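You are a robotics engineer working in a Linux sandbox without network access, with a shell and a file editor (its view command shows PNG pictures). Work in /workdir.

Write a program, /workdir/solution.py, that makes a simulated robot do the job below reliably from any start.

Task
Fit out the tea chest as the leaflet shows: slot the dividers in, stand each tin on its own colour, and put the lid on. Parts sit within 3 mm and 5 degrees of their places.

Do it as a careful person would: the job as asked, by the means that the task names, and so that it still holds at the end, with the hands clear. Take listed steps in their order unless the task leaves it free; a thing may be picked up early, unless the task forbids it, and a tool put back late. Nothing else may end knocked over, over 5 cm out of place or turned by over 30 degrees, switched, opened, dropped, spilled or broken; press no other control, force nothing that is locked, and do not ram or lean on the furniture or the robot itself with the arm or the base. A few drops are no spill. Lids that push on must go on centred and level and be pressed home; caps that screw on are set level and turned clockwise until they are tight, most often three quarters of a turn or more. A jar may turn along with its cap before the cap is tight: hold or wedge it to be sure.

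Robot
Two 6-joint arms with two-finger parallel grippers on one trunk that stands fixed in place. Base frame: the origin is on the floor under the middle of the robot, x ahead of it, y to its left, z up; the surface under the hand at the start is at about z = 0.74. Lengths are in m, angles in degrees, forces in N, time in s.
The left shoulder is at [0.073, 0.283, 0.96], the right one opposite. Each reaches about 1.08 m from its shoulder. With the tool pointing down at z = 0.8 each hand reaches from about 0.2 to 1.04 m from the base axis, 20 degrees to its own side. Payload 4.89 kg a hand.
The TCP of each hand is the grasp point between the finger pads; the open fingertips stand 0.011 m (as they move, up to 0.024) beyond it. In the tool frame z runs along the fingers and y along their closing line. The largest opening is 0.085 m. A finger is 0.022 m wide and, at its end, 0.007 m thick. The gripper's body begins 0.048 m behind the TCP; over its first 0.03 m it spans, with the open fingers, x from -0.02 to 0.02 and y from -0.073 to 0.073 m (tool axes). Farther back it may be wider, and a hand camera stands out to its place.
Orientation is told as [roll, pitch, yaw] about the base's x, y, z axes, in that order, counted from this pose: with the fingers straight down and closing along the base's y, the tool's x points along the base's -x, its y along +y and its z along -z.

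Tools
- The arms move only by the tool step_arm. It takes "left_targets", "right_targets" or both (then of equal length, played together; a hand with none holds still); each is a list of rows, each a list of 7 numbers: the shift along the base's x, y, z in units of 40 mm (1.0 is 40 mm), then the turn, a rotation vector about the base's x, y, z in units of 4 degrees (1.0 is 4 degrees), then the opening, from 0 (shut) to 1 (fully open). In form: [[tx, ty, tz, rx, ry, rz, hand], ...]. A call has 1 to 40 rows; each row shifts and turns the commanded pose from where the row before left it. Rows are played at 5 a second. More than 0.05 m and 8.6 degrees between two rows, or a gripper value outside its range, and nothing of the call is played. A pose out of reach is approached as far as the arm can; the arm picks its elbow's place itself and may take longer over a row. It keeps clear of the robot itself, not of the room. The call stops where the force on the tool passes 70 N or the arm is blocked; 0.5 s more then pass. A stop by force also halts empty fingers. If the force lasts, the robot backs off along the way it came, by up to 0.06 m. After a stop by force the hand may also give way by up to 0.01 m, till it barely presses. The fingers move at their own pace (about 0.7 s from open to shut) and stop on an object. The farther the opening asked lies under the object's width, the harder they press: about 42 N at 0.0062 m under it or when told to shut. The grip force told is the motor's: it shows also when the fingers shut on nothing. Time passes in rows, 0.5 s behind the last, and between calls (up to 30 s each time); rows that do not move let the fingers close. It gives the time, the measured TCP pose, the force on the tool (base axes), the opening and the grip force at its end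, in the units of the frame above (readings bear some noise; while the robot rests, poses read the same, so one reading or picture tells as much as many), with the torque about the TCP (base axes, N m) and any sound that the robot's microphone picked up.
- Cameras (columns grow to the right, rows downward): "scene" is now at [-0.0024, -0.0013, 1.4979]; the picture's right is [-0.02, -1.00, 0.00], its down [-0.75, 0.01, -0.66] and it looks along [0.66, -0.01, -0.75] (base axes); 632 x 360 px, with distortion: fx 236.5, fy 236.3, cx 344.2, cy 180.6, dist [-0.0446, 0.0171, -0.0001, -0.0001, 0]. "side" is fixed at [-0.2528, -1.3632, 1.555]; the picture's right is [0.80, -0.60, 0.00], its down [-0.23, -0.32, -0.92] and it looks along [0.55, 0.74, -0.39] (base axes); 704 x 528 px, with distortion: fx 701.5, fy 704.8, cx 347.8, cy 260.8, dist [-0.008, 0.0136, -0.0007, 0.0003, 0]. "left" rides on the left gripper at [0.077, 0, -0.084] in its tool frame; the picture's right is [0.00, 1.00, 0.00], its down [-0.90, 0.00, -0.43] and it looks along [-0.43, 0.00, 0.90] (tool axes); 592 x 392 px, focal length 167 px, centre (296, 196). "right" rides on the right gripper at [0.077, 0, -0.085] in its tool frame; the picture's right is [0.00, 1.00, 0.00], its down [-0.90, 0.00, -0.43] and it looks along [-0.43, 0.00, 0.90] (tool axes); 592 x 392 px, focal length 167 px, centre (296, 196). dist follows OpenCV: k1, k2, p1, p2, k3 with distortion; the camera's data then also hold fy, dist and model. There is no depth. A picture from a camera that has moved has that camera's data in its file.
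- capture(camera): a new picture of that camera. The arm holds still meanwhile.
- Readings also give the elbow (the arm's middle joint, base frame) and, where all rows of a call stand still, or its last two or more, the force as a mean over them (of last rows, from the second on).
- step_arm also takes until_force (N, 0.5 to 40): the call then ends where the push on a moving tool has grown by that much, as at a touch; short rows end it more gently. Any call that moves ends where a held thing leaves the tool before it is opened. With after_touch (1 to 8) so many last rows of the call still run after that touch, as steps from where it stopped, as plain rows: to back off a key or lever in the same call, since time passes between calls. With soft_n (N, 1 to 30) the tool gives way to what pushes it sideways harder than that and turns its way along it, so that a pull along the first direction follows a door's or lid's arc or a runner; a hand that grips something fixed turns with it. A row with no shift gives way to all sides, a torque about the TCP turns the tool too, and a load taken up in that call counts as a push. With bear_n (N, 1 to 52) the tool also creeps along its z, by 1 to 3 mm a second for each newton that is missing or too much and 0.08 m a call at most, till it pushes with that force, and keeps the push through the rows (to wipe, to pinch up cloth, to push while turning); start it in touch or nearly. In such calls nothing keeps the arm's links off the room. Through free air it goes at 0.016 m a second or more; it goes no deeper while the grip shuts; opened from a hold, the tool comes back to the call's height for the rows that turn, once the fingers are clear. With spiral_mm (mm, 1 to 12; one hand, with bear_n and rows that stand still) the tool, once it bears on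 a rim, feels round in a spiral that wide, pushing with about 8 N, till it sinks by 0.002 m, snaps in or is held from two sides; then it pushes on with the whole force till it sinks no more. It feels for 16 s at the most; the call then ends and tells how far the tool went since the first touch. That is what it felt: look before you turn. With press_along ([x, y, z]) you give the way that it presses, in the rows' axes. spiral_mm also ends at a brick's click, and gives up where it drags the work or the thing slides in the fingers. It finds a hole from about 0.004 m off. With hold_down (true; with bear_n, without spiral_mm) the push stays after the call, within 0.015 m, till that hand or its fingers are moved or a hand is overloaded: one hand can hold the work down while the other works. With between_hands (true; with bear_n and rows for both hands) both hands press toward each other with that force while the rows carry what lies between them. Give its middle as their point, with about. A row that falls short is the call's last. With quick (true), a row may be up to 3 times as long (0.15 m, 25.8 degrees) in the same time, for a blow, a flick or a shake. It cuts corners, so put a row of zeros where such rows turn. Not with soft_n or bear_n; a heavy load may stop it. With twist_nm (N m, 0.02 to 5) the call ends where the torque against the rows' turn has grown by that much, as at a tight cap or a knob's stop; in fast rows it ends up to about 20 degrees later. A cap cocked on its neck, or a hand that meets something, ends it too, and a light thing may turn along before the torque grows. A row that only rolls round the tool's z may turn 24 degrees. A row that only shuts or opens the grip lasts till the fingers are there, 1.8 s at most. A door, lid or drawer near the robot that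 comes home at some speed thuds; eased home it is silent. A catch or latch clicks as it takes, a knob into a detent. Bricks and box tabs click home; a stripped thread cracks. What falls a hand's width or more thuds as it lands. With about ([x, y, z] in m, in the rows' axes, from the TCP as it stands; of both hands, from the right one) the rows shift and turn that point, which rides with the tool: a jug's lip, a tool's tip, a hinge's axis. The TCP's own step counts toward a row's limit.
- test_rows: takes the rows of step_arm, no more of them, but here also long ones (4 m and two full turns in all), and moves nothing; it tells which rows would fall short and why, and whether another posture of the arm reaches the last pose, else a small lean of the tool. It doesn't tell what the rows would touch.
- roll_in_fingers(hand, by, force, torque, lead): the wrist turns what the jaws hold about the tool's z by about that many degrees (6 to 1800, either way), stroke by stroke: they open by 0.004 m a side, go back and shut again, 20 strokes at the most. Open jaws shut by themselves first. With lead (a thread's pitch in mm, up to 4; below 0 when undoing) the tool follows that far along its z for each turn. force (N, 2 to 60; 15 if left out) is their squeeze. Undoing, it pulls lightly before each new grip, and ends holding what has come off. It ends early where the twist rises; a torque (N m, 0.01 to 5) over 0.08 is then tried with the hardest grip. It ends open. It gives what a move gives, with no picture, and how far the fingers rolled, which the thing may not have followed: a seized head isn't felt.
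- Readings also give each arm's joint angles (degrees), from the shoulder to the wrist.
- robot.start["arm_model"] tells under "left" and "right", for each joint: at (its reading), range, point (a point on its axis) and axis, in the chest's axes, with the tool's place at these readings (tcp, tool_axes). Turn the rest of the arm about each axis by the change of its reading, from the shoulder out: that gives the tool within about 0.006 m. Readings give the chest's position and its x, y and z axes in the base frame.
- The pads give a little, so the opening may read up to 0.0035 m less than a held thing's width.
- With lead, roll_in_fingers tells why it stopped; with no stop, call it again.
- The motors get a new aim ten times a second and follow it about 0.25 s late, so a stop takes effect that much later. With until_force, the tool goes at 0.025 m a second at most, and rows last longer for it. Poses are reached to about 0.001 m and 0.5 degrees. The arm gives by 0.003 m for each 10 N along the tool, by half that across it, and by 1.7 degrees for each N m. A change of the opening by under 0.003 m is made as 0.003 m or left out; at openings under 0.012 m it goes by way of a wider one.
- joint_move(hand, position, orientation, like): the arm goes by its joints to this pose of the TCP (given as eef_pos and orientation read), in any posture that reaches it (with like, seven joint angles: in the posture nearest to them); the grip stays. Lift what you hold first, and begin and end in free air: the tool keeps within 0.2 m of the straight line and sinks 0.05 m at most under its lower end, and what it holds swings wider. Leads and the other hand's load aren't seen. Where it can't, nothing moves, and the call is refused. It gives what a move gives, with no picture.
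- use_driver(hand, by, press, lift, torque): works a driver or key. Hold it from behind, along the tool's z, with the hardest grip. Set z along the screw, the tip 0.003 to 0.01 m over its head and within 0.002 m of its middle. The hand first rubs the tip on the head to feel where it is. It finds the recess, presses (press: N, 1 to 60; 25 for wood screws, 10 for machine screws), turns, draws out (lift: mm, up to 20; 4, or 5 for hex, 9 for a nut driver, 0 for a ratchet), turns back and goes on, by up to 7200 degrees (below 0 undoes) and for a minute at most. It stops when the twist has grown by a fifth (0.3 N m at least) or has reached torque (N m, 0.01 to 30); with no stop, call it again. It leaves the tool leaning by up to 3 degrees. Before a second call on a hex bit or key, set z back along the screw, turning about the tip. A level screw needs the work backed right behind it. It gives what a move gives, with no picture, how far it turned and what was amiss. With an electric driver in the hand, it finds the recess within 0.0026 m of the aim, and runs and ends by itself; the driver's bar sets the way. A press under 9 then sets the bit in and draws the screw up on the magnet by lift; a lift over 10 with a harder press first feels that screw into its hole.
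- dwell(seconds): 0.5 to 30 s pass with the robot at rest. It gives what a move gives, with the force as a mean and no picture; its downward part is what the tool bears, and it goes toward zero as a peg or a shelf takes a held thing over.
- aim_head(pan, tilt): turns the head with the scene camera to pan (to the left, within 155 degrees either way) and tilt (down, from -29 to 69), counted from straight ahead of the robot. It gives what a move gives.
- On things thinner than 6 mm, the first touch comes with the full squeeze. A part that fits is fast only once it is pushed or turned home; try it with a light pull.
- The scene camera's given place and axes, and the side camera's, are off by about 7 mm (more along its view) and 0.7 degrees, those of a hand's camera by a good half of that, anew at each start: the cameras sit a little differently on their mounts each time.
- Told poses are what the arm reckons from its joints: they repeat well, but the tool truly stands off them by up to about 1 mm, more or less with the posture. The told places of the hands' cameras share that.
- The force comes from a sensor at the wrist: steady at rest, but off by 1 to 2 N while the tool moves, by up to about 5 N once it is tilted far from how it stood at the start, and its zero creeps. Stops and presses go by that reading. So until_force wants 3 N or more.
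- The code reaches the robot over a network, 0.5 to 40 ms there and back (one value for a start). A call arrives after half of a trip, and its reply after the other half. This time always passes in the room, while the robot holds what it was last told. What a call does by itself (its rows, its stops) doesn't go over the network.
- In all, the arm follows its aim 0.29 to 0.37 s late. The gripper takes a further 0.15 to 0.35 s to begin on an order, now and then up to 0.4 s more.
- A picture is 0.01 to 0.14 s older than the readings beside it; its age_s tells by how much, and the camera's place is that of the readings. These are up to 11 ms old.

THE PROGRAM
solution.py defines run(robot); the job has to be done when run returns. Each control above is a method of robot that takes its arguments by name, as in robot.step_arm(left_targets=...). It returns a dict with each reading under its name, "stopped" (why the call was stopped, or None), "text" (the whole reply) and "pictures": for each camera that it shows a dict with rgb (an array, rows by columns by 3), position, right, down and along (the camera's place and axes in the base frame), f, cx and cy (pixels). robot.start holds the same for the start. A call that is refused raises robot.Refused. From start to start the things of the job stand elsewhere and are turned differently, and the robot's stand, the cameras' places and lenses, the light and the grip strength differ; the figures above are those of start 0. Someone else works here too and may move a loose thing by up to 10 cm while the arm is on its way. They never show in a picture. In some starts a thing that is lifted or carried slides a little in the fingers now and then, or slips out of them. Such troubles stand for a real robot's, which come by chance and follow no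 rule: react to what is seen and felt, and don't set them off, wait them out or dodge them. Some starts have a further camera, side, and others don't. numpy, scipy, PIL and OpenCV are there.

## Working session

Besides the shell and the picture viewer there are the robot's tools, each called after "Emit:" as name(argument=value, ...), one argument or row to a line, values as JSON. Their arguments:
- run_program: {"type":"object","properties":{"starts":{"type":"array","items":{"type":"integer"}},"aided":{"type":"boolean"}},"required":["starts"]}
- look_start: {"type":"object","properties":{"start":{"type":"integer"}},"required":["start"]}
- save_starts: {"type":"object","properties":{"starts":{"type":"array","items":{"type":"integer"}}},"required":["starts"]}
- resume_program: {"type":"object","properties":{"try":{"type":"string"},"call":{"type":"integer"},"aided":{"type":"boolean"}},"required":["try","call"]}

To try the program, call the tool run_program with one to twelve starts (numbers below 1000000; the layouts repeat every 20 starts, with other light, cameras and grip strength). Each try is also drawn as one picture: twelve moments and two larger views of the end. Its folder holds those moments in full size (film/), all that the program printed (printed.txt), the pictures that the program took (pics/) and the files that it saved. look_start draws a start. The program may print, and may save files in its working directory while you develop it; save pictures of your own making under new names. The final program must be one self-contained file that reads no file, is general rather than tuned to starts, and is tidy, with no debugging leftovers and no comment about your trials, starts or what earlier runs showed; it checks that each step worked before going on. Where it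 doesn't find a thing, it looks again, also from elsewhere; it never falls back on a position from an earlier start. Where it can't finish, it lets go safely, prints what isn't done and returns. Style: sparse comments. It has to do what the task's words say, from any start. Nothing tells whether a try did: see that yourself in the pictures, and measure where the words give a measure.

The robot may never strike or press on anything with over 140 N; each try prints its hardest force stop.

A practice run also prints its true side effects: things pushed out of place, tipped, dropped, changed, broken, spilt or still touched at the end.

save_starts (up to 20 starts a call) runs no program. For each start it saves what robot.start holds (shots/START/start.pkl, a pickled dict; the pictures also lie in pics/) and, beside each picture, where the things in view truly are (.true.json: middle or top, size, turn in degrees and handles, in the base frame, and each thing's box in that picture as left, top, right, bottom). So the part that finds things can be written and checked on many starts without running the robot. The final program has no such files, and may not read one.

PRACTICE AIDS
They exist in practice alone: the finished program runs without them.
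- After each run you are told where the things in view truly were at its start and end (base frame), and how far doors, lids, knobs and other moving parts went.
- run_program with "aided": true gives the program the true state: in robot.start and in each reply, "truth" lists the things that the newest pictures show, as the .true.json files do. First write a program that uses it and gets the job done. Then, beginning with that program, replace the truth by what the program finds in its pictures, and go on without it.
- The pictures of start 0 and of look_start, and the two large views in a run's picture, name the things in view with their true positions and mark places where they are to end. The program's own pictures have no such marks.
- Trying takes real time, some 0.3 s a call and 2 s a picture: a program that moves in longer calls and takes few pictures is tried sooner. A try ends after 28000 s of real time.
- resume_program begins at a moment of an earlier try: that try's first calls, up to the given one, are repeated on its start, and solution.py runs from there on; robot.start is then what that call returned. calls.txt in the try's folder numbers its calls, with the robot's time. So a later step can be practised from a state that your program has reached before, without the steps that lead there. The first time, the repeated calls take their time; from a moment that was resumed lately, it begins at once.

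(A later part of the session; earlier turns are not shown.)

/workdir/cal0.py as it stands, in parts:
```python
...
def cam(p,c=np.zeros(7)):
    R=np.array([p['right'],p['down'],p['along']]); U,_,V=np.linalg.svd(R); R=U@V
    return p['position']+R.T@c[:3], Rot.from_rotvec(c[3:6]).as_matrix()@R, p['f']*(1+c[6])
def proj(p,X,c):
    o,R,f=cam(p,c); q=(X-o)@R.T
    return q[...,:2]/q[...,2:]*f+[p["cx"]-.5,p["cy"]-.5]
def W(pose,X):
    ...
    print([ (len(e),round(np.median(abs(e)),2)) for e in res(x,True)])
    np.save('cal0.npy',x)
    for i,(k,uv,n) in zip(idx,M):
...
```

View /workdir/v/a.png

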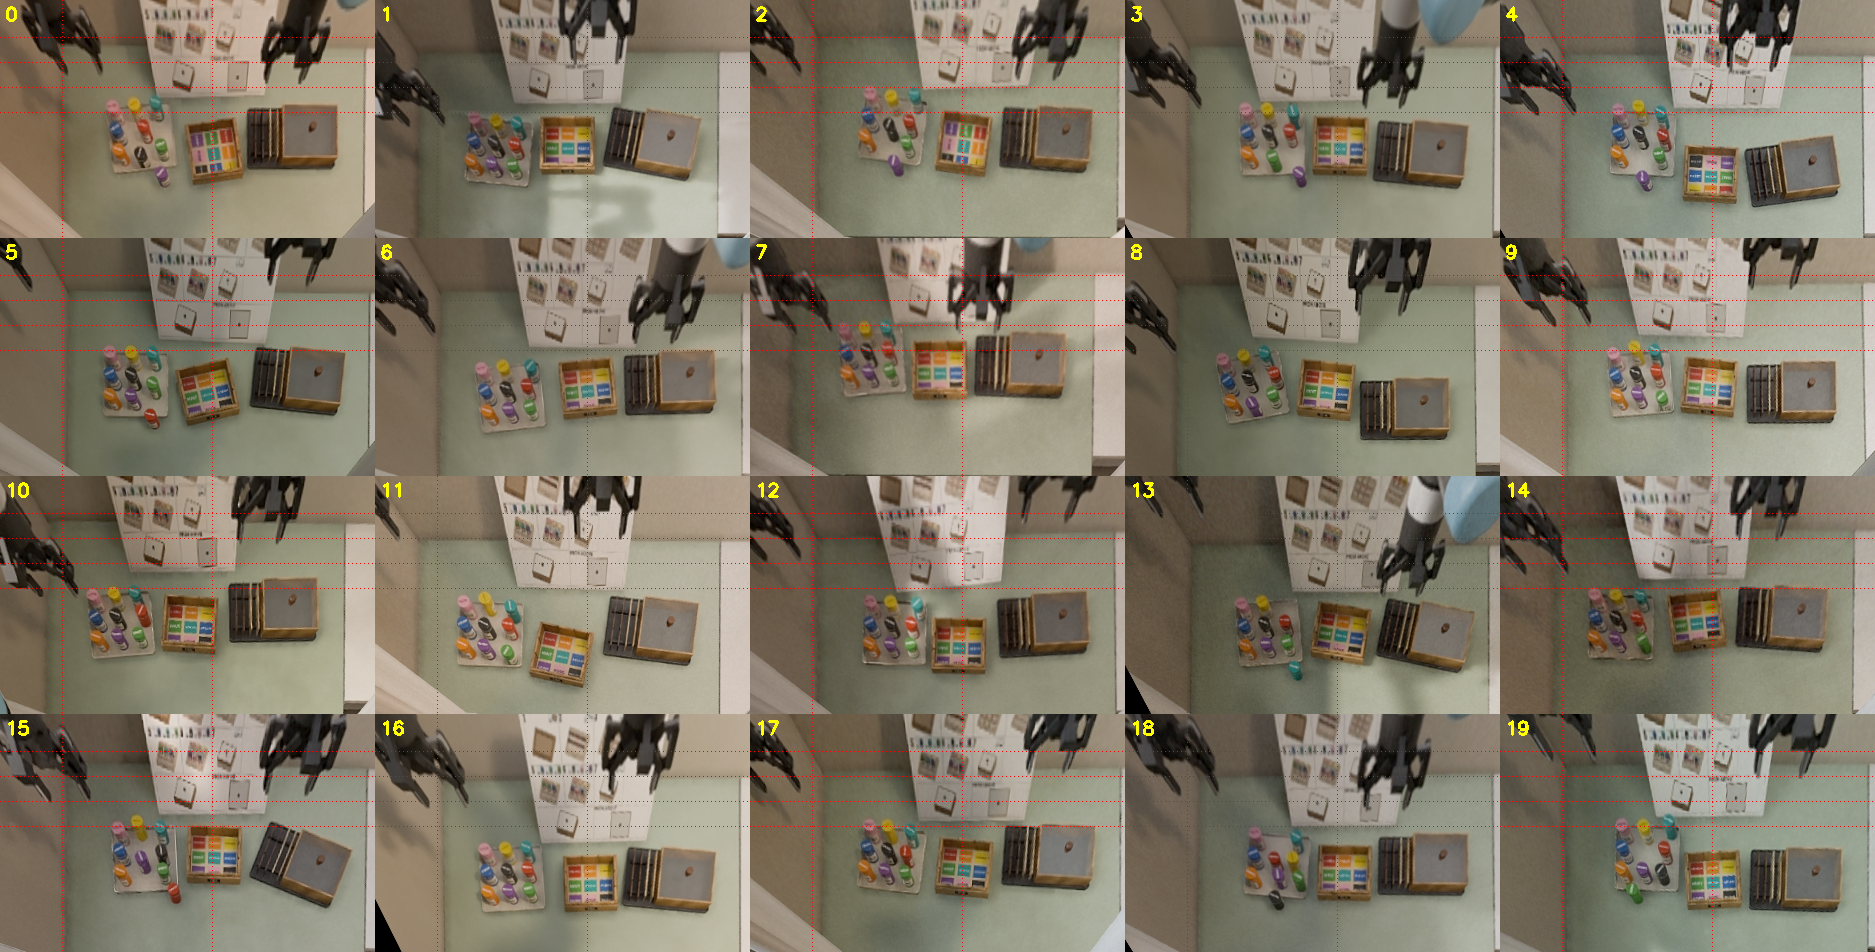

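```bash
cd /workdir; sed 's/+\[p\["cx"\]/+[p["cx"]/; s/p\[.f.\]\*(1+c\[6\])/p["f"]/; s/cal0.npy/cal0f.npy/' cal0.py > cal0f.py; python3 cal0f.py | sed -n 11p
mkdir -p src; cat > src/a_vision.py <<'E'
"""Fits out the tea chest in the leaflet's order: long dividers, short dividers, tins row by row, lid.

Lengths are in metres and angles in degrees. The pose of a thing is [x, y, z of its foot, yaw].
"""
import cv2
import numpy as np
from scipy.optimize import least_squares, linear_sum_assignment
from scipy.spatial.transform import Rotation

TABLE_Z = 0.74
TRAY_FLOOR = 0.004

CHEST_HALF = (0.105, 0.099)
LINER_HALF = (0.091, 0.085)
LIP_HALF = (0.0995, 0.0935)
FLOOR, SHOULDER, RIM = 0.008, 0.034, 0.0426
CELL_PITCH = np.array([0.062, 0.058])
PATCH_PITCH = np.array([0.06186, 0.05783])
PATCH_HALF = (0.0254, 0.0237)

DIVIDER_LENGTH = {"long": 0.189, "short": 0.177}
DIVIDER_HEIGHT, DIVIDER_THICKNESS = 0.032, 0.004
# Kind, middle and direction of each divider in the chest's frame.
SLOTS = [("long", 0, 0.029, 0), ("long", 0, -0.029, 0), ("short", 0.031, 0, 90), ("short", -0.031, 0, 90)]

TIN_RADIUS, TIN_HEIGHT = 0.022, 0.056
# Column, row and colour of each tea's patch, in the order of the leaflet.
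TEAS = {
    "camomile": (1, 1, (140, 110, 22)),
    "ginger": (0, 1, (150, 70, 14)),
    "rooibos": (-1, 1, (112, 28, 18)),
    "assam": (1, 0, (36, 62, 104)),
    "sencha": (0, 0, (30, 88, 78)),
    "mint": (-1, 0, (46, 82, 28)),
    "oolong": (1, -1, (30, 28, 26)),
    "rose": (0, -1, (138, 82, 86)),
    "berry": (-1, -1, (56, 28, 60)),
}

LID_HALF = (0.105, 0.099)
LID_WALL, LID_HEIGHT, KNOB_TOP = 0.005, 0.039, 0.064

CREAM = np.array([150.0, 122.0, 88.0])
WOOD = np.array([132.0, 92.0, 57.0])
DIVIDER_COLOUR = {"long": np.array([66.0, 45.0, 34.0]), "short": np.array([165.0, 137.0, 108.0])}

UP = np.array([0.0, 0.0, 1.0])


class Trouble(Exception):
    """Something that keeps the job from going on."""


# ---------------------------------------------------------------- geometry

def wrap(angle, period=360):
    return (angle + period / 2) % period - period / 2


def turn(yaw):
    c, s = np.cos(np.radians(yaw)), np.sin(np.radians(yaw))
    return np.array([[c, -s, 0], [s, c, 0], [0, 0, 1]])


def heading(yaw):
    return turn(yaw)[:, 0]


def to_world(pose, points):
    return np.asarray(points, float) @ turn(pose[3]).T + pose[:3]


def to_local(pose, points):
    return (np.asarray(points, float) - pose[:3]) @ turn(pose[3])


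def compose(pose, x=0.0, y=0.0, z=0.0, yaw=0.0):
    return np.r_[to_world(pose, [x, y, z]), pose[3] + yaw]


def apart(a, b):
    return float(np.hypot(a[0] - b[0], a[1] - b[1]))


def cell_pose(chest, tea):
    return compose(chest, *(CELL_PITCH * TEAS[tea][:2]), FLOOR)


def slot_pose(chest, slot):
    _, x, y, yaw = slot
    return compose(chest, x, y, FLOOR, yaw)


def box(pose, half_x, half_y, height):
    return np.array(pose, float), np.array([-half_x, -half_y, 0]), np.array([half_x, half_y, height])


def divider_box(pose, kind):
    return box(pose, DIVIDER_LENGTH[kind] / 2 + 0.001, DIVIDER_THICKNESS, DIVIDER_HEIGHT + 0.001)


def tin_boxes(pose):
    return [box(compose(pose, yaw=yaw), TIN_RADIUS + 0.002, 0.012, TIN_HEIGHT + 0.001) for yaw in (0, 45, 90, 135)]


def unblocked(eye, points, boxes):
    """Which points are seen from the eye past all the boxes."""
    clear = np.ones(len(points), bool)
    for pose, low, high in boxes:
        start = to_local(pose, eye)
        ray = to_local(pose, points) - start
        ray[np.abs(ray) < 1e-9] = 1e-9
        a, b = (low - start) / ray, (high - start) / ray
        enter, leave = np.minimum(a, b).max(1), np.maximum(a, b).min(1)
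        clear &= (enter > leave) | (enter > 0.985) | (leave < 0)
    return clear


# ---------------------------------------------------------------- pictures

class View:
    """A picture with its camera. mount corrects the told place: a shift and a turn in the camera's axes."""

    def __init__(self, picture, mount=(0,) * 6, gain=1.0, opening=None):
        self.picture, self.opening = picture, opening
        self.rgb = picture["rgb"].astype(np.float32) * np.float32(gain)
        self.smooth = cv2.GaussianBlur(self.rgb, (0, 0), 0.7)
        u, _, v = np.linalg.svd(np.array([picture[axis] for axis in ("right", "down", "along")], float))
        self.told_axes = u @ v
        self.remount(mount)

    def remount(self, mount):
        self.eye = np.asarray(self.picture["position"], float) + np.asarray(mount[:3]) @ self.told_axes
        self.axes = Rotation.from_rotvec(mount[3:], degrees=True).as_matrix() @ self.told_axes

    def project(self, points):
        picture = self.picture
        seen = (np.asarray(points, float) - self.eye) @ self.axes.T
        xy = seen[..., :2] / np.maximum(seen[..., 2:], 1e-4)
        if picture.get("dist") is not None:
            r2 = np.minimum((xy ** 2).sum(-1, keepdims=True), 3)
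            xy = xy * (1 + picture["dist"][0] * r2 + picture["dist"][1] * r2 ** 2)
        return xy * [picture["f"], picture.get("fy", picture["f"])] + [picture["cx"] - 0.5, picture["cy"] - 0.5]

    def shows(self, pixels):
        """Which pixels lie in the picture and beside the camera's own gripper."""
        height, width = self.rgb.shape[:2]
        u, v = pixels[..., 0], pixels[..., 1]
        inside = (u > 4) & (u < width - 5) & (v > 4) & (v < height - 5)
        if self.opening is None:
            return inside
        f = self.picture["f"]
        x, y = np.abs(u - self.picture["cx"]) / f, (v - self.picture["cy"]) / f
        past_tips = y < 0.04 + 0.8 * self.opening + 0.55 * np.maximum(x - 0.52, 0)
        between = (x < self.opening * 3.9 - 0.035) & (y < 0.7)
        return inside & (past_tips | between)

    def sample(self, pixels, sharp=False):
        grid = np.clip(pixels, -9, 9999).astype(np.float32).reshape(len(pixels), -1, 2)
        image = self.rgb if sharp else self.smooth
        colours = cv2.remap(image, grid[..., 0], grid[..., 1], cv2.INTER_LINEAR, borderMode=cv2.BORDER_REPLICATE)
        return colours.reshape(*pixels.shape[:-1], 3)

    def colour(self, points, boxes=()):
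        """The median colour at those of the points that are in sight, or None."""
        pixels = self.project(points)
        seen = self.shows(pixels) & unblocked(self.eye, points, boxes)
        return np.median(self.sample(pixels[seen]), 0) if seen.sum() >= 3 else None

    def plan(self, middle, z, half, step):
        """The level plane at z as a map, x along the columns and y along the rows: points, colours, validity."""
        axis = np.arange(-round(half / step), round(half / step) + 1) * step
        x, y = np.meshgrid(middle[0] + axis, middle[1] + axis)
        points = np.stack([x, y, np.full_like(x, z)], -1)
        pixels = self.project(points)
        return points, self.sample(pixels, sharp=True), self.shows(pixels)


def tint(rgb, light=0.3):
    """Colour features that depend little on shade."""
    logs = np.log(np.asarray(rgb, np.float32) + 8)
    return np.stack([logs[..., 0] - logs[..., 1], logs[..., 2] - logs[..., 1], light * logs.mean(-1)], -1)


def likeness(rgb, colour, spread, light=0.3):
    return np.exp(-((tint(rgb, light) - tint(colour, light)) ** 2).sum(-1) / (2 * spread ** 2))


# ---------------------------------------------------------------- edge fitting
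# An edge model is an array of rows: point, tangent, outward direction, colour step outward (zeros: any step).

def edge_line(start, end, outward, contrast=(0, 0, 0), count=9):
    start, end = np.array(start, float), np.array(end, float)
    tangent = (end - start) / np.linalg.norm(end - start)
    step = np.array(contrast, float) / max(np.linalg.norm(contrast), 1e-9)
    return np.hstack([np.linspace(start, end, count), np.tile(np.r_[tangent, outward, step], (count, 1))])


def edge_rectangle(middle, half, contrast=(0, 0, 0), count=9, part=0.8):
    sides = []
    for outward in np.array([[1.0, 0, 0], [0, 1, 0], [-1, 0, 0], [0, -1, 0]]):
        centre = middle + outward * [*half, 0]
        along = np.cross(UP, outward) * [*half, 0] * part
        sides.append(edge_line(centre - along, centre + along, outward, contrast, count))
    return np.vstack(sides)


class Sighting:
    """Where a picture shows the edges of a model, looked for within reach pixels of the given pose."""

    def __init__(self, view, edges, pose, reach, boxes=()):
        points = to_world(pose, edges[:, :3])
        pixels = view.project(points)
        seen = view.shows(pixels) & unblocked(view.eye, points, boxes)
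        self.view, self.expected = view, int(seen.sum())
        edges, points, pixels = edges[seen], points[seen], pixels[seen]
        self.edges, self.pixels, self.normals = edges, pixels, pixels
        if not self.expected:
            return
        along, outward = (view.project(points + 1e-4 * edges[:, k:k + 3] @ turn(pose[3]).T) - pixels for k in (3, 6))
        along /= np.linalg.norm(along, axis=1, keepdims=True) + 1e-12
        normals = along[:, ::-1] * [1, -1]
        normals *= np.sign((normals * outward).sum(1, keepdims=True))
        offsets = np.arange(-reach - 0.75, reach + 0.76, 0.25)
        line = pixels[:, None] + offsets[:, None] * normals[:, None]
        profile = sum(view.sample(line + shift * along[:, None]) for shift in (-1, 0, 1)) / 3
        slope, offsets = profile[:, 6:] - profile[:, :-6], offsets[3:-3]
        signed = (slope * edges[:, None, 9:]).sum(-1)
        strength = np.where(edges[:, 9:].any(1)[:, None], signed, np.linalg.norm(slope, axis=-1))
        peaks = np.zeros_like(strength)
        middle = strength[:, 1:-1]
        peaks[:, 1:-1] = middle * (middle >= strength[:, :-2]) * (middle >= strength[:, 2:])
        best = (peaks * (1 - 0.5 * (offsets / reach) ** 2)).argmax(1)
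        top = peaks[np.arange(len(best)), best]
        weight = np.clip(strength - 0.7 * top[:, None], 0, None) * (np.abs(offsets - offsets[best, None]) < 1.6)
        shift = (weight * offsets).sum(1) / (weight.sum(1) + 1e-9)
        found = top > 3
        self.edges, self.normals = edges[found], normals[found]
        self.pixels = (pixels + shift[:, None] * normals)[found]

    def misses(self, pose):
        return ((self.view.project(to_world(pose, self.edges[:, :3])) - self.pixels) * self.normals).sum(1)

    def support(self, pose):
        return (np.abs(self.misses(pose)) < 0.8).sum() / max(self.expected, 1)


def fit_pose(views, model, pose, free=(0, 1, 3), reaches=(6, 4, 2.5, 2.5)):
    """Fits the free parts of a pose. model(view, pose) gives edges and the boxes that may hide them.

    Returns the pose and the share of its visible edges that the pictures bear out.
    """
    pose, free = np.array(pose, float), list(free)
    unit = np.array([0.001, 0.001, 0.001, 0.5])[free]

    def shifted(change):
        result = pose.copy()
        result[free] += change * unit
        return result

    for reach in reaches:
        sightings = []
        for view in views:
            edges, boxes = model(view, pose)
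            sightings.append(Sighting(view, edges, pose, reach, boxes))
        if sum(len(s.edges) for s in sightings) < 10:
            return pose, 0.0
        pose = shifted(least_squares(
            lambda change: np.concatenate([s.misses(shifted(change)) for s in sightings] + [0.02 * change]),
            np.zeros(len(free)), loss="cauchy", f_scale=reach / 6).x)
    return pose, min(s.support(pose) for s in sightings)


# ---------------------------------------------------------------- the chest

def chest_boxes(chest, slots=(), teas=()):
    boxes = []
    for axis, yaw in ((0, 0), (1, 90), (0, 180), (1, 270)):
        inner, outer = LINER_HALF[axis] - 0.0005, LIP_HALF[axis] - 0.001
        wall = compose(compose(chest, yaw=yaw), (inner + outer) / 2)
        boxes.append(box(wall, (outer - inner) / 2, LIP_HALF[1 - axis], RIM))
    boxes += [divider_box(slot_pose(chest, slot), slot[0]) for slot in slots]
    return boxes + [part for tea in teas for part in tin_boxes(cell_pose(chest, tea))]


def chest_model(slots=(), teas=(), others=()):
    """The chest with these slots and cells filled; others are further boxes in the way."""
    parts = [edge_rectangle(np.r_[PATCH_PITCH * (column, row), FLOOR], PATCH_HALF, CREAM - colour, 7)
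             for tea, (column, row, colour) in TEAS.items() if tea not in teas]
    if slots:
        parts.append(edge_rectangle(UP * RIM, LINER_HALF, count=36, part=0.93))
        parts.append(edge_rectangle(UP * SHOULDER, CHEST_HALF, count=24, part=0.93))
    edges = np.vstack(parts)
    return lambda view, pose: (edges, chest_boxes(pose, slots, teas) + list(others))


def chest_probes(teas):
    """Points of the chest and the colours that they show from above."""
    probes = []
    for tea, (column, row, colour) in TEAS.items():
        z, spread = (FLOOR + TIN_HEIGHT, 0.011) if tea in teas else (FLOOR, 0.014)
        probes += [(*(CELL_PITCH * (column, row) + (dx, dy)), z, *tint(colour))
                   for dx in (-spread, spread) for dy in (-spread, spread)]
    rim = edge_rectangle(UP * RIM, np.add(LINER_HALF, 0.005), count=5)
    return np.array(probes + [(*point, *tint(WOOD)) for point in rim[:, :3]])


def correlation(seen, expected, weight):
    """Normalised correlation over the first axis, each colour feature about its own mean."""
    count = weight.sum(0) + 1e-6
    seen, expected = (weight * (a - (weight * a).sum(0) / count) for a in (seen, expected))
    energy = ((seen ** 2).sum((0, -1)) + 0.3) * ((expected ** 2).sum((0, -1)) + 0.3)
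    return (seen * expected).sum((0, -1)) / np.sqrt(energy)


def chest_resemblance(view, chest, teas=(), boxes=()):
    probes = chest_probes(teas)
    points = to_world(chest, probes[:, :3])
    pixels = view.project(points)
    weight = view.shows(pixels) & unblocked(view.eye, points, boxes)
    return float(correlation(tint(view.sample(pixels)), probes[:, 3:], weight[:, None].astype(float)))


def search_chest(view, middle, foot, half, teas=(), yaws=np.arange(-180, 180, 10), step=0.006):
    """The pose near middle at which the picture is most like the chest, and how like it is."""
    probes, margin = chest_probes(teas), int(0.15 / step)
    maps = {}
    for z in set(probes[:, 2]):
        points, rgb, valid = view.plan(middle, foot + z, half + margin * step, step)
        maps[z] = tint(cv2.blur(rgb, (3, 3))), valid[..., None].astype(np.float32)
    size = len(points) - 2 * margin
    best = (-1, None)
    for yaw in yaws:
        corners = np.round(probes[:, :3] @ turn(yaw).T / step).astype(int) + margin
        seen, weight = (np.array([maps[z][k][row:row + size, column:column + size]
                                  for z, (column, row, _) in zip(probes[:, 2], corners)]) for k in (0, 1))
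        score = correlation(seen, probes[:, None, None, 3:].astype(np.float32), weight)
        score *= np.minimum(weight.mean((0, -1)) / 0.6, 1)
        row, column = np.unravel_index(score.argmax(), score.shape)
        if score[row, column] > best[0]:
            best = float(score[row, column]), np.r_[points[row + margin, column + margin, :2], foot, yaw]
    if step > 0.003:
        return search_chest(view, best[1], foot, 0.012, teas, best[1][3] + np.arange(-10, 11, 2), 0.002)
    return best[1], best[0]


def calibrate(views, chests):
    """The camera's mount and the chest's pose that agree with several views of the empty chest."""
    model, state = chest_model(), np.r_[np.zeros(6), chests[-1]]
    unit = np.array([0.001] * 3 + [0.2] * 3 + [0.001] * 3 + [0.5])

    def misses(change):
        for view in views:
            view.remount((state + change * unit)[:6])
        return np.concatenate([s.misses((state + change * unit)[6:]) for s in sightings])

    for _ in range(3):
        sightings = [Sighting(view, model(view, chest)[0], chest, 2.5, chest_boxes(chest))
                     for view, chest in zip(views, chests)]
        state = state + unit * least_squares(misses, np.zeros(10), loss="cauchy", f_scale=0.5).x
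        misses(np.zeros(10))
        chests = [state[6:]] * len(views)
    return state[:6], state[6:], min(s.support(state[6:]) for s in sightings)


def white_balance(views, chest):
    """The gains that bring the lines between the patches to their nominal colour."""
    lines = to_world(chest, edge_rectangle(UP * FLOOR, CELL_PITCH / 2, count=15, part=2)[:, :3])
    colours = [view.colour(lines, chest_boxes(chest)) for view in views]
    return CREAM / np.median([colour for colour in colours if colour is not None], 0)


# ---------------------------------------------------------------- dividers and lid

def ridges(rgb, colour, step):
    """How much each place of a map looks like a narrow strip of wood of this colour."""
    rgb = cv2.GaussianBlur(rgb, (0, 0), 0.001 / step)
    warmth = np.maximum(rgb[..., 0] - 0.6 * rgb[..., 2], 0)
    size = int(0.012 / step) | 1
    above = cv2.morphologyEx(warmth, cv2.MORPH_TOPHAT, cv2.getStructuringElement(cv2.MORPH_ELLIPSE, (size, size)))
    return np.minimum(above / (warmth + 8) / 0.2, 1) * likeness(rgb, colour, 0.25)


def sweep(feature, points, lines, yaws, step, allowed):
    """The best place and yaw for a figure of weighted lines (start, end, weight) on a map, and its score."""
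    radius = int(0.16 / step)
    dots = np.vstack([np.c_[np.linspace(start, end, 150), np.full(150, weight / 150)] for start, end, weight in lines])
    best = (-np.inf, None)
    for yaw in yaws:
        kernel = np.zeros((2 * radius + 1,) * 2, np.float32)
        columns, rows = np.round(dots[:, :2] @ turn(yaw)[:2, :2].T / step).astype(int).T + radius
        np.add.at(kernel, (rows, columns), dots[:, 2])
        score = cv2.filter2D(feature.astype(np.float32), -1, kernel, borderType=cv2.BORDER_CONSTANT) * allowed
        at = np.unravel_index(score.argmax(), score.shape)
        if score[at] > best[0]:
            best = float(score[at]), np.r_[points[at], yaw]
    return best[1], best[0]


def outside(points, boxes, margin=0.0):
    """Which points lie, seen from above, beside all the boxes."""
    clear = np.ones(points.shape[:-1], bool)
    for pose, _, high in boxes:
        clear &= (np.abs(to_local(pose, points))[..., :2] > high[:2] + margin).any(-1)
    return clear


def search_divider(view, kind, middle, foot, half, avoid=(), yaws=np.arange(-90, 90, 1.5), step=0.0015):
    points, rgb, valid = view.plan(middle, foot + DIVIDER_HEIGHT, half, step)
    allowed = outside(points, avoid)
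    end = DIVIDER_LENGTH[kind] / 2
    lines = [((-end, 0), (end, 0), 1)]
    lines += [((side * (end + 0.002), 0), (side * (end + 0.009), 0), -0.15) for side in (-1, 1)]
    pose, score = sweep(ridges(rgb, DIVIDER_COLOUR[kind], step) * valid * allowed, points, lines, yaws, step, allowed)
    return compose(pose, z=-DIVIDER_HEIGHT), score


def divider_model(kind):
    end, side, top = DIVIDER_LENGTH[kind] / 2, DIVIDER_THICKNESS / 2, DIVIDER_HEIGHT
    fall = (-1, -0.4, 0.2) if kind == "long" else (-1, -1, -1)
    parts = []
    for sign in (-1, 1):
        flank = edge_line((-end + 0.004, sign * side, top), (end - 0.004, sign * side, top), (0, sign, 0), fall, 50)
        parts.append(flank[np.abs(np.abs(flank[:, 0]) - 0.031) > 0.006])
        parts.append(edge_line((sign * end, -0.0005, top), (sign * end, 0.0005, top), (sign, 0, 0), count=5))
    edges = np.vstack(parts)
    return lambda view, pose: (edges, ())


def search_lid(view, middle, foot, half, avoid=(), step=0.002):
    points, rgb, valid = view.plan(middle, foot + LID_HEIGHT, half, step)
    allowed = outside(points, avoid)
    x, y = np.subtract(LID_HALF, LID_WALL / 2)
    corners = [(x, y), (-x, y), (-x, -y), (x, -y)]
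    lines = [(corners[k - 1], corners[k], 0.25) for k in range(4)]
    feature = ridges(rgb, WOOD, step) * valid * allowed
    pose, score = sweep(feature, points, lines, np.arange(-180, 0, 1.5), step, allowed)
    return compose(pose, z=-LID_HEIGHT), score


def lid_model(view, pose):
    inner = edge_rectangle(UP * LID_HEIGHT, np.subtract(LID_HALF, LID_WALL), (1, 0.3, -0.3), 30, 0.92)
    outer = edge_rectangle(UP * LID_HEIGHT, LID_HALF, (-1, -0.3, 0.1), 30, 0.92)
    return np.vstack([inner, outer]), [box(pose, 0.013, 0.013, KNOB_TOP)]


E
cat > src/b_arm.py <<'E'
# ---------------------------------------------------------------- the arms

MAX_OPENING = 0.085
CAMERA_BACK, CAMERA_UP = 0.077, 0.084


class Lost(Exception):
    """The hand no longer holds what it carried."""


def tip_depth(opening):
    """How far the fingertips stand beyond the TCP."""
    return 0.024 - 0.013 * (opening / MAX_OPENING) ** 2.7


def attitude(angles):
    return Rotation.from_euler("xyz", angles, degrees=True)


class Arm:
    def __init__(self, robot, side):
        self.robot, self.side = robot, side
        self.mount, self.gain = np.zeros(6), 1.0
        self.asked_opening = MAX_OPENING
        self.holding = False
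        self.read(robot.start)

    def read(self, reply):
        self.position = np.array(reply[self.side + "_eef_pos"], float)
        self.angles = np.array(reply[self.side + "_orientation"], float)
        self.opening = reply[self.side + "_width"]
        self.force = np.array(reply[self.side + "_wrist_force"], float)
        self.torque = np.array(reply[self.side + "_wrist_torque"], float)

    @property
    def pose(self):
        return np.r_[self.position, self.angles[2]]

    def rows(self, stops, stride, rest=0):
        """Rows from the measured pose through the stops, each [x, y, z, yaw] or [x, y, z, yaw, pitch, roll]."""
        rows, here, hand = [], np.r_[self.position, self.angles], self.asked_opening / MAX_OPENING
        for stop in stops:
            there = np.r_[stop[:3], np.r_[stop[3:], 0, 0][2::-1]]
            count = max(np.linalg.norm((there - here)[:3]) / stride, np.linalg.norm((there - here)[3:]) / 7.5, 1)
            path = np.linspace(here, there, int(np.ceil(count)) + 1)
            for a, b in zip(path, path[1:]):
                spin = (attitude(b[3:]) * attitude(a[3:]).inv()).as_rotvec(degrees=True)
                rows.append([*((b - a)[:3] / 0.04).tolist(), *(spin / 4).tolist(), hand])
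            here = there
        return rows + [[0.0] * 6 + [hand]] * rest

    def play(self, rows, **options):
        """Plays rows; tells why they were stopped, if they were."""
        for first in range(0, len(rows), 40):
            reply = self.robot.step_arm(**{self.side + "_targets": rows[first:first + 40]}, **options)
            self.read(reply)
            if reply["stopped"]:
                return reply["stopped"]
        return None

    def move(self, *stops, stride=0.03, rest=1):
        stopped = self.play(self.rows(stops, stride, rest))
        if stopped:
            raise Trouble(f"the {self.side} arm was stopped: {stopped}")

    def settle(self, pose, within=0.0003):
        for _ in range(3):
            if np.abs(self.position - pose[:3]).max() < within and abs(self.angles[2] - pose[3]) < 0.15:
                return
            self.move(pose, stride=0.01, rest=2)

    def travel(self, stop, height):
        """Goes to a pose, crossing over at no less than this height."""
        stops = [stop]
        if apart(stop, self.position) > 0.012 or abs(stop[3] - self.angles[2]) > 8:
            if stop[2] < height:
                stops.insert(0, np.r_[stop[:2], height, stop[3:]])
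            if self.position[2] < height - 0.003:
                stops.insert(0, np.r_[self.position[:2], height, self.angles[::-1]])
        self.move(*stops, rest=2)

    def lower(self, depth, force, stride):
        """Goes straight down until it has gone so far or touches; tells whether it touched."""
        hand, count = self.asked_opening / MAX_OPENING, int(np.ceil(depth / stride))
        return bool(self.play([[0, 0, -depth / count / 0.04, 0, 0, 0, hand]] * count, until_force=force))

    def set_opening(self, opening):
        self.asked_opening = float(opening)
        self.play(self.rows([], 0, rest=3))

    def look(self):
        picture = self.robot.capture(camera=self.side)["pictures"][self.side]
        return View(picture, self.mount, self.gain, self.opening)

    def eye_at(self, eye, yaw=0.0, pitch=0.0, roll=0.0):
        """The stop that puts the hand's camera at this point."""
        return np.r_[eye + attitude([roll, pitch, yaw]).apply([CAMERA_BACK, 0, -CAMERA_UP]), yaw, pitch, roll]


E
cat > t_off1.py <<'E'
import pickle,json,time,glob
exec(open('src/a_vision.py').read())
for s in range(20):
    st=pickle.load(open(f'shots/{s}/start.pkl','rb'))
    T={}
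    for f in glob.glob(f'shots/{s}/pics/*.true.json'):
        for t in json.load(open(f))['things']: T[t['name']]=t
    tr=T['tea chest']; out=[]
    for c in ('scene','right'):
        v=View(st['pictures'][c],opening=0.085 if c=='right' else None); t0=time.time()
        p,sc=search_chest(v,(0.62,0.0),0.74,0.3)
        out.append((c,np.round((p[:2]-tr['centre'][:2])*1e3).tolist(),float(wrap(p[3]-tr['yaw'])),round(sc,2),round(time.time()-t0,1)))
    print(s,out)
E
python3 t_off1.py
```

```text
2.5 [-0.24  1.68  5.42] [-0.03  0.11 -0.3 ] -653310941.1484 [ 0.6123 -0.0151  0.7481] -171.58 [61.85 57.83 25.39 23.69] 0.10855864634510927
0 [('scene', [15.0, 11.0], -4.0, 0.9, 2.9), ('right', [-5.0, 3.0], 0.0, 0.98, 2.4)]
1 [('scene', [-4.0, -9.0], 0.0, 0.92, 2.0), ('right', [2.0, 7.0], 0.0, 0.96, 2.0)]
2 [('scene', [15.0, -7.0], -2.0, 0.89, 2.0), ('right', [3.0, 1.0], 0.0, 0.97, 2.0)]
3 [('scene', [9.0, -4.0], -1.0, 0.89, 2.0), ('right', [7.0, 0.0], 1.0, 0.97, 1.9)]
4 [('scene', [-5.0, 5.0], 1.0, 0.92, 2.1), ('right', [-3.0, -5.0], 3.0, 0.97, 2.0)]
5 [('scene', [-9.0, -10.0], -1.0, 0.91, 2.1), ('right', [-3.0, 2.0], -1.0, 0.97, 2.4)]
6 [('scene', [-10.0, -1.0], 0.0, 0.9, 2.9), ('right', [-4.0, -5.0], -2.0, 0.96, 2.9)]
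7 [('scene', [17.0, -5.0], 3.0, 0.89, 3.0), ('right', [3.0, -1.0], 1.0, 0.95, 2.9)]
8 [('scene', [-25.0, 6.0], 0.0, 0.91, 2.9), ('right', [-1.0, 4.0], 0.0, 0.97, 2.5)]
9 [('scene', [-21.0, 5.0], 2.0, 0.88, 2.6), ('right', [5.0, 3.0], 0.0, 0.97, 2.6)]
10 [('scene', [-19.0, -16.0], -1.0, 0.92, 2.8), ('right', [-5.0, 0.0], -1.0, 0.97, 2.3)]
11 [('scene', [7.0, -10.0], 0.0, 0.93, 2.3), ('right', [3.0, 2.0], 0.0, 0.98, 2.7)]
12 [('scene', [-18.0, 1.0], 2.0, 0.91, 2.6), ('right', [-6.0, 1.0], 0.0, 0.97, 2.2)]
13 [('scene', [-12.0, 6.0], -1.0, 0.91, 2.4), ('right', [0.0, 4.0], -1.0, 0.96, 2.4)]
14 [('scene', [1.0, 0.0], -1.0, 0.91, 2.2), ('right', [-5.0, 0.0], 1.0, 0.97, 2.2)]
15 [('scene', [0.0, -3.0], -1.0, 0.92, 2.4), ('right', [-2.0, -7.0], -1.0, 0.95, 2.1)]
16 [('scene', [3.0, -2.0], -1.0, 0.89, 2.3), ('right', [-1.0, -8.0], -1.0, 0.96, 2.2)]
17 [('scene', [-10.0, -13.0], 0.0, 0.92, 2.1), ('right', [2.0, 1.0], 0.0, 0.96, 2.2)]
18 [('scene', [-23.0, -14.0], 0.0, 0.9, 2.1), ('right', [1.0, 0.0], 0.0, 0.98, 2.4)]
19 [('scene', [4.0, -4.0], -1.0, 0.92, 2.7), ('right', [0.0, -2.0], 1.0, 0.97, 2.7)]
```

```bash
cd /workdir; cat > src/c_job.py <<'E'
class Job:
    def __init__(self, robot):
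        self.robot = robot
        self.left, self.right = Arm(robot, "left"), Arm(robot, "right")
        self.table = TABLE_Z
        self.chest = None
        self.slots, self.teas = [], []

    def park(self, arm):
        side = 1 if arm is self.left else -1
        arm.travel([0.56, self.chest[1] + side * 0.31, self.table + 0.26, 0], self.table + 0.16)

    def calibrate(self, arm):
        views, chests = [], []
        for back, height, yaw, pitch in ((0.06, 0.22, 0, 0), (0.06, 0.18, 70, 0), (0, 0.22, 0, 15), (0.06, 0.18, -70, 0), (0.11, 0.15, 0, -22)):
            arm.move(arm.eye_at(np.r_[self.chest[:2], self.table + height] - back * heading(yaw), yaw, pitch), rest=3)
            view = arm.look()
            pose, score = search_chest(view, self.chest, self.table, 0.03, yaws=self.chest[3] + np.array([-10, 0, 10]))
            pose, support = fit_pose([view], chest_model(), pose, (0, 1, 2, 3))
            log('calib view', pose, score, support)
            self.chest = pose
            views.append(view); chests.append(pose)
        arm.mount, self.chest, support = calibrate(views, chests)
        arm.gain = white_balance(views, self.chest)
        self.table = self.chest[2]
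        log('mount', arm.mount, self.chest, support, arm.gain)

    def divider(self, slot):
        arm, kind = self.right, slot[0]
        arm.travel([self.rack[0] + 0.04, self.rack[1], self.table + 0.17, 0], self.table + 0.13)
        view = arm.look()
        pose, score = search_divider(view, kind, self.rack, self.table + TRAY_FLOOR, 0.22, [box(self.chest, *CHEST_HALF, RIM), box(self.lid, *LID_HALF, RIM)])
        log('divider coarse', pose, score)
        arm.asked_opening = 0.016
        arm.travel(compose(pose, z=0.075), self.table + 0.1)
        view = arm.look()
        pose, support = fit_pose([view], divider_model(kind), pose)
        log('divider fine', pose, support, fit_pose([view], divider_model(kind), pose, (0, 1, 2, 3)))
        grasp = compose(pose, z=DIVIDER_HEIGHT + 0.004)
        arm.move(compose(grasp, z=0.026)); arm.settle(compose(grasp, z=0.026))
        arm.lower(0.026, 6, 0.005)
        arm.settle(grasp)
        arm.set_opening(0)
        arm.look()
        held = to_local(arm.pose, pose[:3])
        log('held', held)
        arm.move(compose(grasp, z=0.06), stride=0.012)
        arm.look()
        target = slot_pose(self.chest, slot)
        target[3] = wrap(target[3], 180)
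        arm.travel(compose(target, *(-held + [0, 0, RIM - FLOOR + 0.004])), self.table + 0.115)
        view = arm.look()
        mine = compose(arm.pose, *held)
        mine, support = fit_pose([view], divider_model(kind), mine)
        log('in hand', to_local(arm.pose, mine[:3]), mine[3] - arm.pose[3], support, fit_pose([view], divider_model(kind), mine, (0, 1, 2, 3)))
        self.chest, support = fit_pose([view], chest_model(self.slots, others=[divider_box(mine, kind)]), self.chest)
        log('chest', self.chest, support)
        target = slot_pose(self.chest, slot)
        target[3] = wrap(target[3], 180)
        held = to_local(mine, arm.position)
        above = compose(target, *(held + [0, 0, RIM - FLOOR + 0.004]), arm.pose[3] - mine[3])
        arm.settle(above, 0.0002)
        self.left.look()
        arm.lower(0.012, 4, 0.001)
        arm.lower(0.030, 5, 0.002)
        log('short of home', arm.position[2] - held[2] - target[2])
        arm.look()
        arm.set_opening(0.016)
        arm.move(compose(arm.pose, z=0.06))
        self.slots.append(slot)
        arm.look()

    def run(self):
        self.chest, score = search_chest(View(self.robot.start["pictures"]["scene"]), (0.62, 0), self.table, 0.3)
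        self.park(self.right)
        self.calibrate(self.left)
        self.park(self.left)
        self.left.move([self.chest[0] + 0.04, self.chest[1] + 0.15, self.table + 0.2, 0], rest=2); self.left.look()
        self.left.move([self.chest[0] + 0.04, self.chest[1] + 0.28, self.table + 0.17, 0], rest=2); self.left.look()
        self.park(self.left)
        self.calibrate(self.right)
        self.left.travel(self.left.eye_at(np.r_[self.chest[0], self.chest[1] + 0.33, self.table + 0.16], -90, -15), self.table + 0.15)
        self.right.travel([0.66, self.chest[1] - 0.3, self.table + 0.24, 0], self.table + 0.15)
        view = self.right.look()
        self.lid, score = search_lid(view, self.right.position - [0.03, 0, 0], self.table + TRAY_FLOOR, 0.3, [box(self.chest, *CHEST_HALF, RIM)])
        log('lid', self.lid, score, fit_pose([view], lid_model, self.lid))
        self.rack, score = search_divider(view, "short", self.right.position - [0.03, 0, 0], self.table + TRAY_FLOOR, 0.3, [box(self.chest, *CHEST_HALF, RIM), box(self.lid, *LID_HALF, RIM)])
        log('rack', self.rack, score)
        for slot in SLOTS:
            self.divider(slot)


def run(robot):
    Job(robot).run()
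E
cat > src/z_dev.py <<'E'


# ======================= practice only =======================
import pickle as _pickle, traceback as _tb
np.set_printoptions(precision=4, suppress=True, linewidth=200)
_S = dict(views=[], n=0, truth={}, t=0, last=None)
def log(*a):
    print(f"[{_S['n']} {_S['t']:.0f}s]", *[round(float(x), 4) if isinstance(x, (float, np.floating)) else x for x in a])
class _Spy:
    def __init__(s, r): s._r, s.start, s.Refused = r, r.start, r.Refused; s._truth(r.start)
    def _truth(s, o):
        for t in o.get('truth') or []:
            k = t['name']; v = (t['centre'], t['yaw'], t['tilt'])
            if 'divider' in k: continue
            old = _S['truth'].get(k)
            if old and np.linalg.norm(np.subtract(old[0], v[0])) > 0.0018: print('      TRUTH', k, old, '->', v)
            if not old or np.linalg.norm(np.subtract(old[0], v[0])) > 0.0018: _S['truth'][k] = v
        _S['last'] = o.get('truth')
    def __getattr__(s, name):
        def call(**kw):
            o = getattr(s._r, name)(**kw); _S['n'] += 1; _S['t'] = o.get('time_s', _S['t'])
            if name == 'step_arm':
                h = 'left' if 'left_targets' in kw else 'right'
                known = ('time_s', 'left', 'right', 'chest', 'head')
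                extra = [l for l in o['text'].split('\n') if not l.startswith(known)]
                print(f"   {_S['n']} {h[0]} {len(kw[h+'_targets'])}r", o[h+'_eef_pos'], o[h+'_orientation'], 'w', o[h+'_width'], o[h+'_gripper_force'], 'F', o[h+'_wrist_force'], o[h+'_wrist_torque'], *extra)
            s._truth(o)
            return o
        return call
_look = Arm.look
def _look2(self):
    v = _look(self)
    _S['views'].append(dict(n=_S['n'], side=self.side, picture=v.picture, mount=self.mount, gain=self.gain, opening=self.opening, pose=self.pose, truth=_S['last']))
    return v
Arm.look = _look2
_run = run
def run(robot):
    try: _run(_Spy(robot))
    except Exception: print(_tb.format_exc())
    finally:
        for v in _S['views']: v['picture'] = {k: x for k, x in v['picture'].items() if k != 'rgb'}
        _pickle.dump(_S['views'], open('views.pkl', 'wb'))
        print('END')
E
cat > mk.sh <<'E'
cd /workdir; cat src/[a-y]_*.py src/z_dev.py > solution.py; python3 -m py_compile solution.py
E
sh mk.sh
```

```text
(no output)
```

Emit:
run_program(
  starts=[1],
  aided=true,
)

```text
start 1: the program ran to its end; ended at 179 s after 121 calls; force stops 1, the hardest at 86 N; side effects: chest lid is still touched; picture: runs/004_start1/film.png
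truly, at the start (base frame, m): tea chest middle [0.65, 0.083, 0.761], turned -90.0 degrees; long divider middle [0.693, -0.101, 0.76], turned -11.0 degrees; short divider middle [0.683, -0.156, 0.76], turned -11.0 degrees; long divider middle [0.688, -0.128, 0.76], turned -11.0 degrees; short divider middle [0.678, -0.183, 0.76], turned -11.0 degrees; rooibos tin middle [0.627, 0.276, 0.772], turned -104.0 degrees; ginger tin middle [0.565, 0.439, 0.772], turned -121.0 degrees; camomile tin middle [0.712, 0.346, 0.772], turned -70.0 degrees; mint tin middle [0.549, 0.284, 0.772], turned -87.0 degrees; sencha tin middle [0.705, 0.269, 0.772], turned -121.0 degrees; assam tin middle [0.642, 0.432, 0.772], turned -70.0 degrees; berry tin middle [0.557, 0.362, 0.772], turned -104.0 degrees; rose tin middle [0.72, 0.424, 0.772], turned -87.0 degrees; oolong tin middle [0.635, 0.354, 0.772], turned -121.0 degrees; glazed lid middle [0.655, -0.302, 0.776], turned -101.0 degrees; cream tray middle [0.635, 0.354, 0.747], turned -96.0 degrees
truly, at the end (base frame, m): tea chest middle [0.65, 0.083, 0.761], turned -90.0 degrees; long divider middle [0.618, 0.066, 0.783], turned -90.0 degrees; short divider middle [0.659, 0.053, 0.812], turned -2.0 degrees; long divider middle [0.679, 0.077, 0.782], turned -89.0 degrees; short divider middle [0.678, -0.183, 0.76], turned -11.0 degrees; rooibos tin middle [0.627, 0.276, 0.772], turned -104.0 degrees; ginger tin middle [0.565, 0.439, 0.772], turned -121.0 degrees; camomile tin middle [0.712, 0.346, 0.772], turned -70.0 degrees; mint tin middle [0.549, 0.284, 0.772], turned -87.0 degrees; sencha tin middle [0.705, 0.269, 0.772], turned -121.0 degrees; assam tin middle [0.642, 0.432, 0.772], turned -70.0 degrees; berry tin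 middle [0.557, 0.362, 0.772], turned -104.0 degrees; rose tin middle [0.72, 0.424, 0.772], turned -87.0 degrees; oolong tin middle [0.635, 0.354, 0.772], turned -121.0 degrees; glazed lid middle [0.656, -0.302, 0.776], turned -101.0 degrees; black tray middle [0.667, -0.243, 0.747], turned -101.0 degrees
0.1, 0.05, 0.02]
   109 r 4r [0.648, 0.0478, 0.8433] [-0.1, 0.6, 0.1] w 0.0159 0.0 F [0.1, 0.0, -0.3] [-0.01, 0.01, 0.0]
   111 r 11r [0.7229, -0.1564, 0.9099] [-0.1, -0.4, -0.3] w 0.0159 0.0 F [-0.3, 0.1, -0.2] [-0.04, -0.04, 0.01]
[112 167s] divider coarse [  0.6747  -0.183    0.7443 -10.5   ] 0.9338
   113 r 6r [0.6741, -0.1828, 0.8194] [-0.1, 0.0, -10.4] w 0.0159 0.1 F [0.1, -0.1, 0.2] [-0.01, 0.02, 0.02]
[114 170s] divider fine [  0.6776  -0.1829   0.7443 -10.1242] 0.9787 (array([  0.6775,  -0.1829,   0.7436, -10.1242]), np.float64(0.9787234042553191))
   115 r 2r [0.6773, -0.1826, 0.8062] [-0.1, 0.0, -10.4] w 0.0159 0.2 F [0.1, -0.1, 0.3] [0.0, 0.01, 0.02]
   116 r 3r [0.6773, -0.1827, 0.8062] [0.4, 0.1, -9.9] w 0.0159 0.0 F [-0.1, 0.0, -0.1] [-0.02, -0.02, 0.02]
   117 r 3r [0.678, -0.1832, 0.8062] [-0.1, 0.0, -9.9] w 0.0159 0.1 F [0.0, 0.5, 0.3] [-0.08, 0.0, 0.02]
   118 r 3r [0.678, -0.1832, 0.8062] [-0.1, 0.0, -10.4] w 0.0159 0.1 F [0.0, 0.2, 0.1] [-0.05, 0.0, 0.02]
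   119 r 6r [0.6781, -0.183, 0.8024] [-0.1, 0.1, -10.4] w 0.0159 0.1 F [0.0, -0.1, 1.3] [0.0, 0.01, 0.03] stopped in row 3 (right hand): the force on the tool changed by as much as was asked; the commanded pose now lies on the row's line, as far along as the tool got
   120 r 5r [0.6783, -0.1824, 0.802] [-1.0, -0.5, -10.3] w 0.0166 2.1 F [-8.8, 0.0, 46.8] [-0.75, 0.48, -0.18]
   121 r 5r [0.6793, -0.1824, 0.8017] [-1.9, -0.2, -10.4] w 0.0163 1.4 F [-1.1, -0.8, 4.7] [-0.1, 0.05, 0.0] stops so far: 1, the hardest at 86 N stopped in row 4 (right hand): the force on the tool passed its limit at 86 N (the readings are from after the stop); the commanded pose is now the measured one
Traceback (most recent call last):
  File "solution.py", line 677, in run
    try: _run(_Spy(robot))
         ~~~~^^^^^^^^^^^^^
  File "solution.py", line 639, in run
    Job(robot).run()
    ~~~~~~~~~~~~~~^^
  File "solution.py", line 635, in run
    self.divider(slot)
    ~~~~~~~~~~~~^^^^^^
  File "solution.py", line 587, in divider
    arm.settle(grasp)
    ~~~~~~~~~~^^^^^^^
  File "solution.py", line 516, in settle
    self.move(pose, stride=0.01, rest=2)
    ~~~~~~~~~^^^^^^^^^^^^^^^^^^^^^^^^^^^
  File "solution.py", line 510, in move
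    raise Trouble(f"the {self.side} arm was stopped: {stopped}")
<run_path>.Trouble: the right arm was stopped: stopped in row 4 (right hand): the force on the tool passed its limit at 86 N (the readings are from after the stop); the commanded pose is now the measured one

END
```

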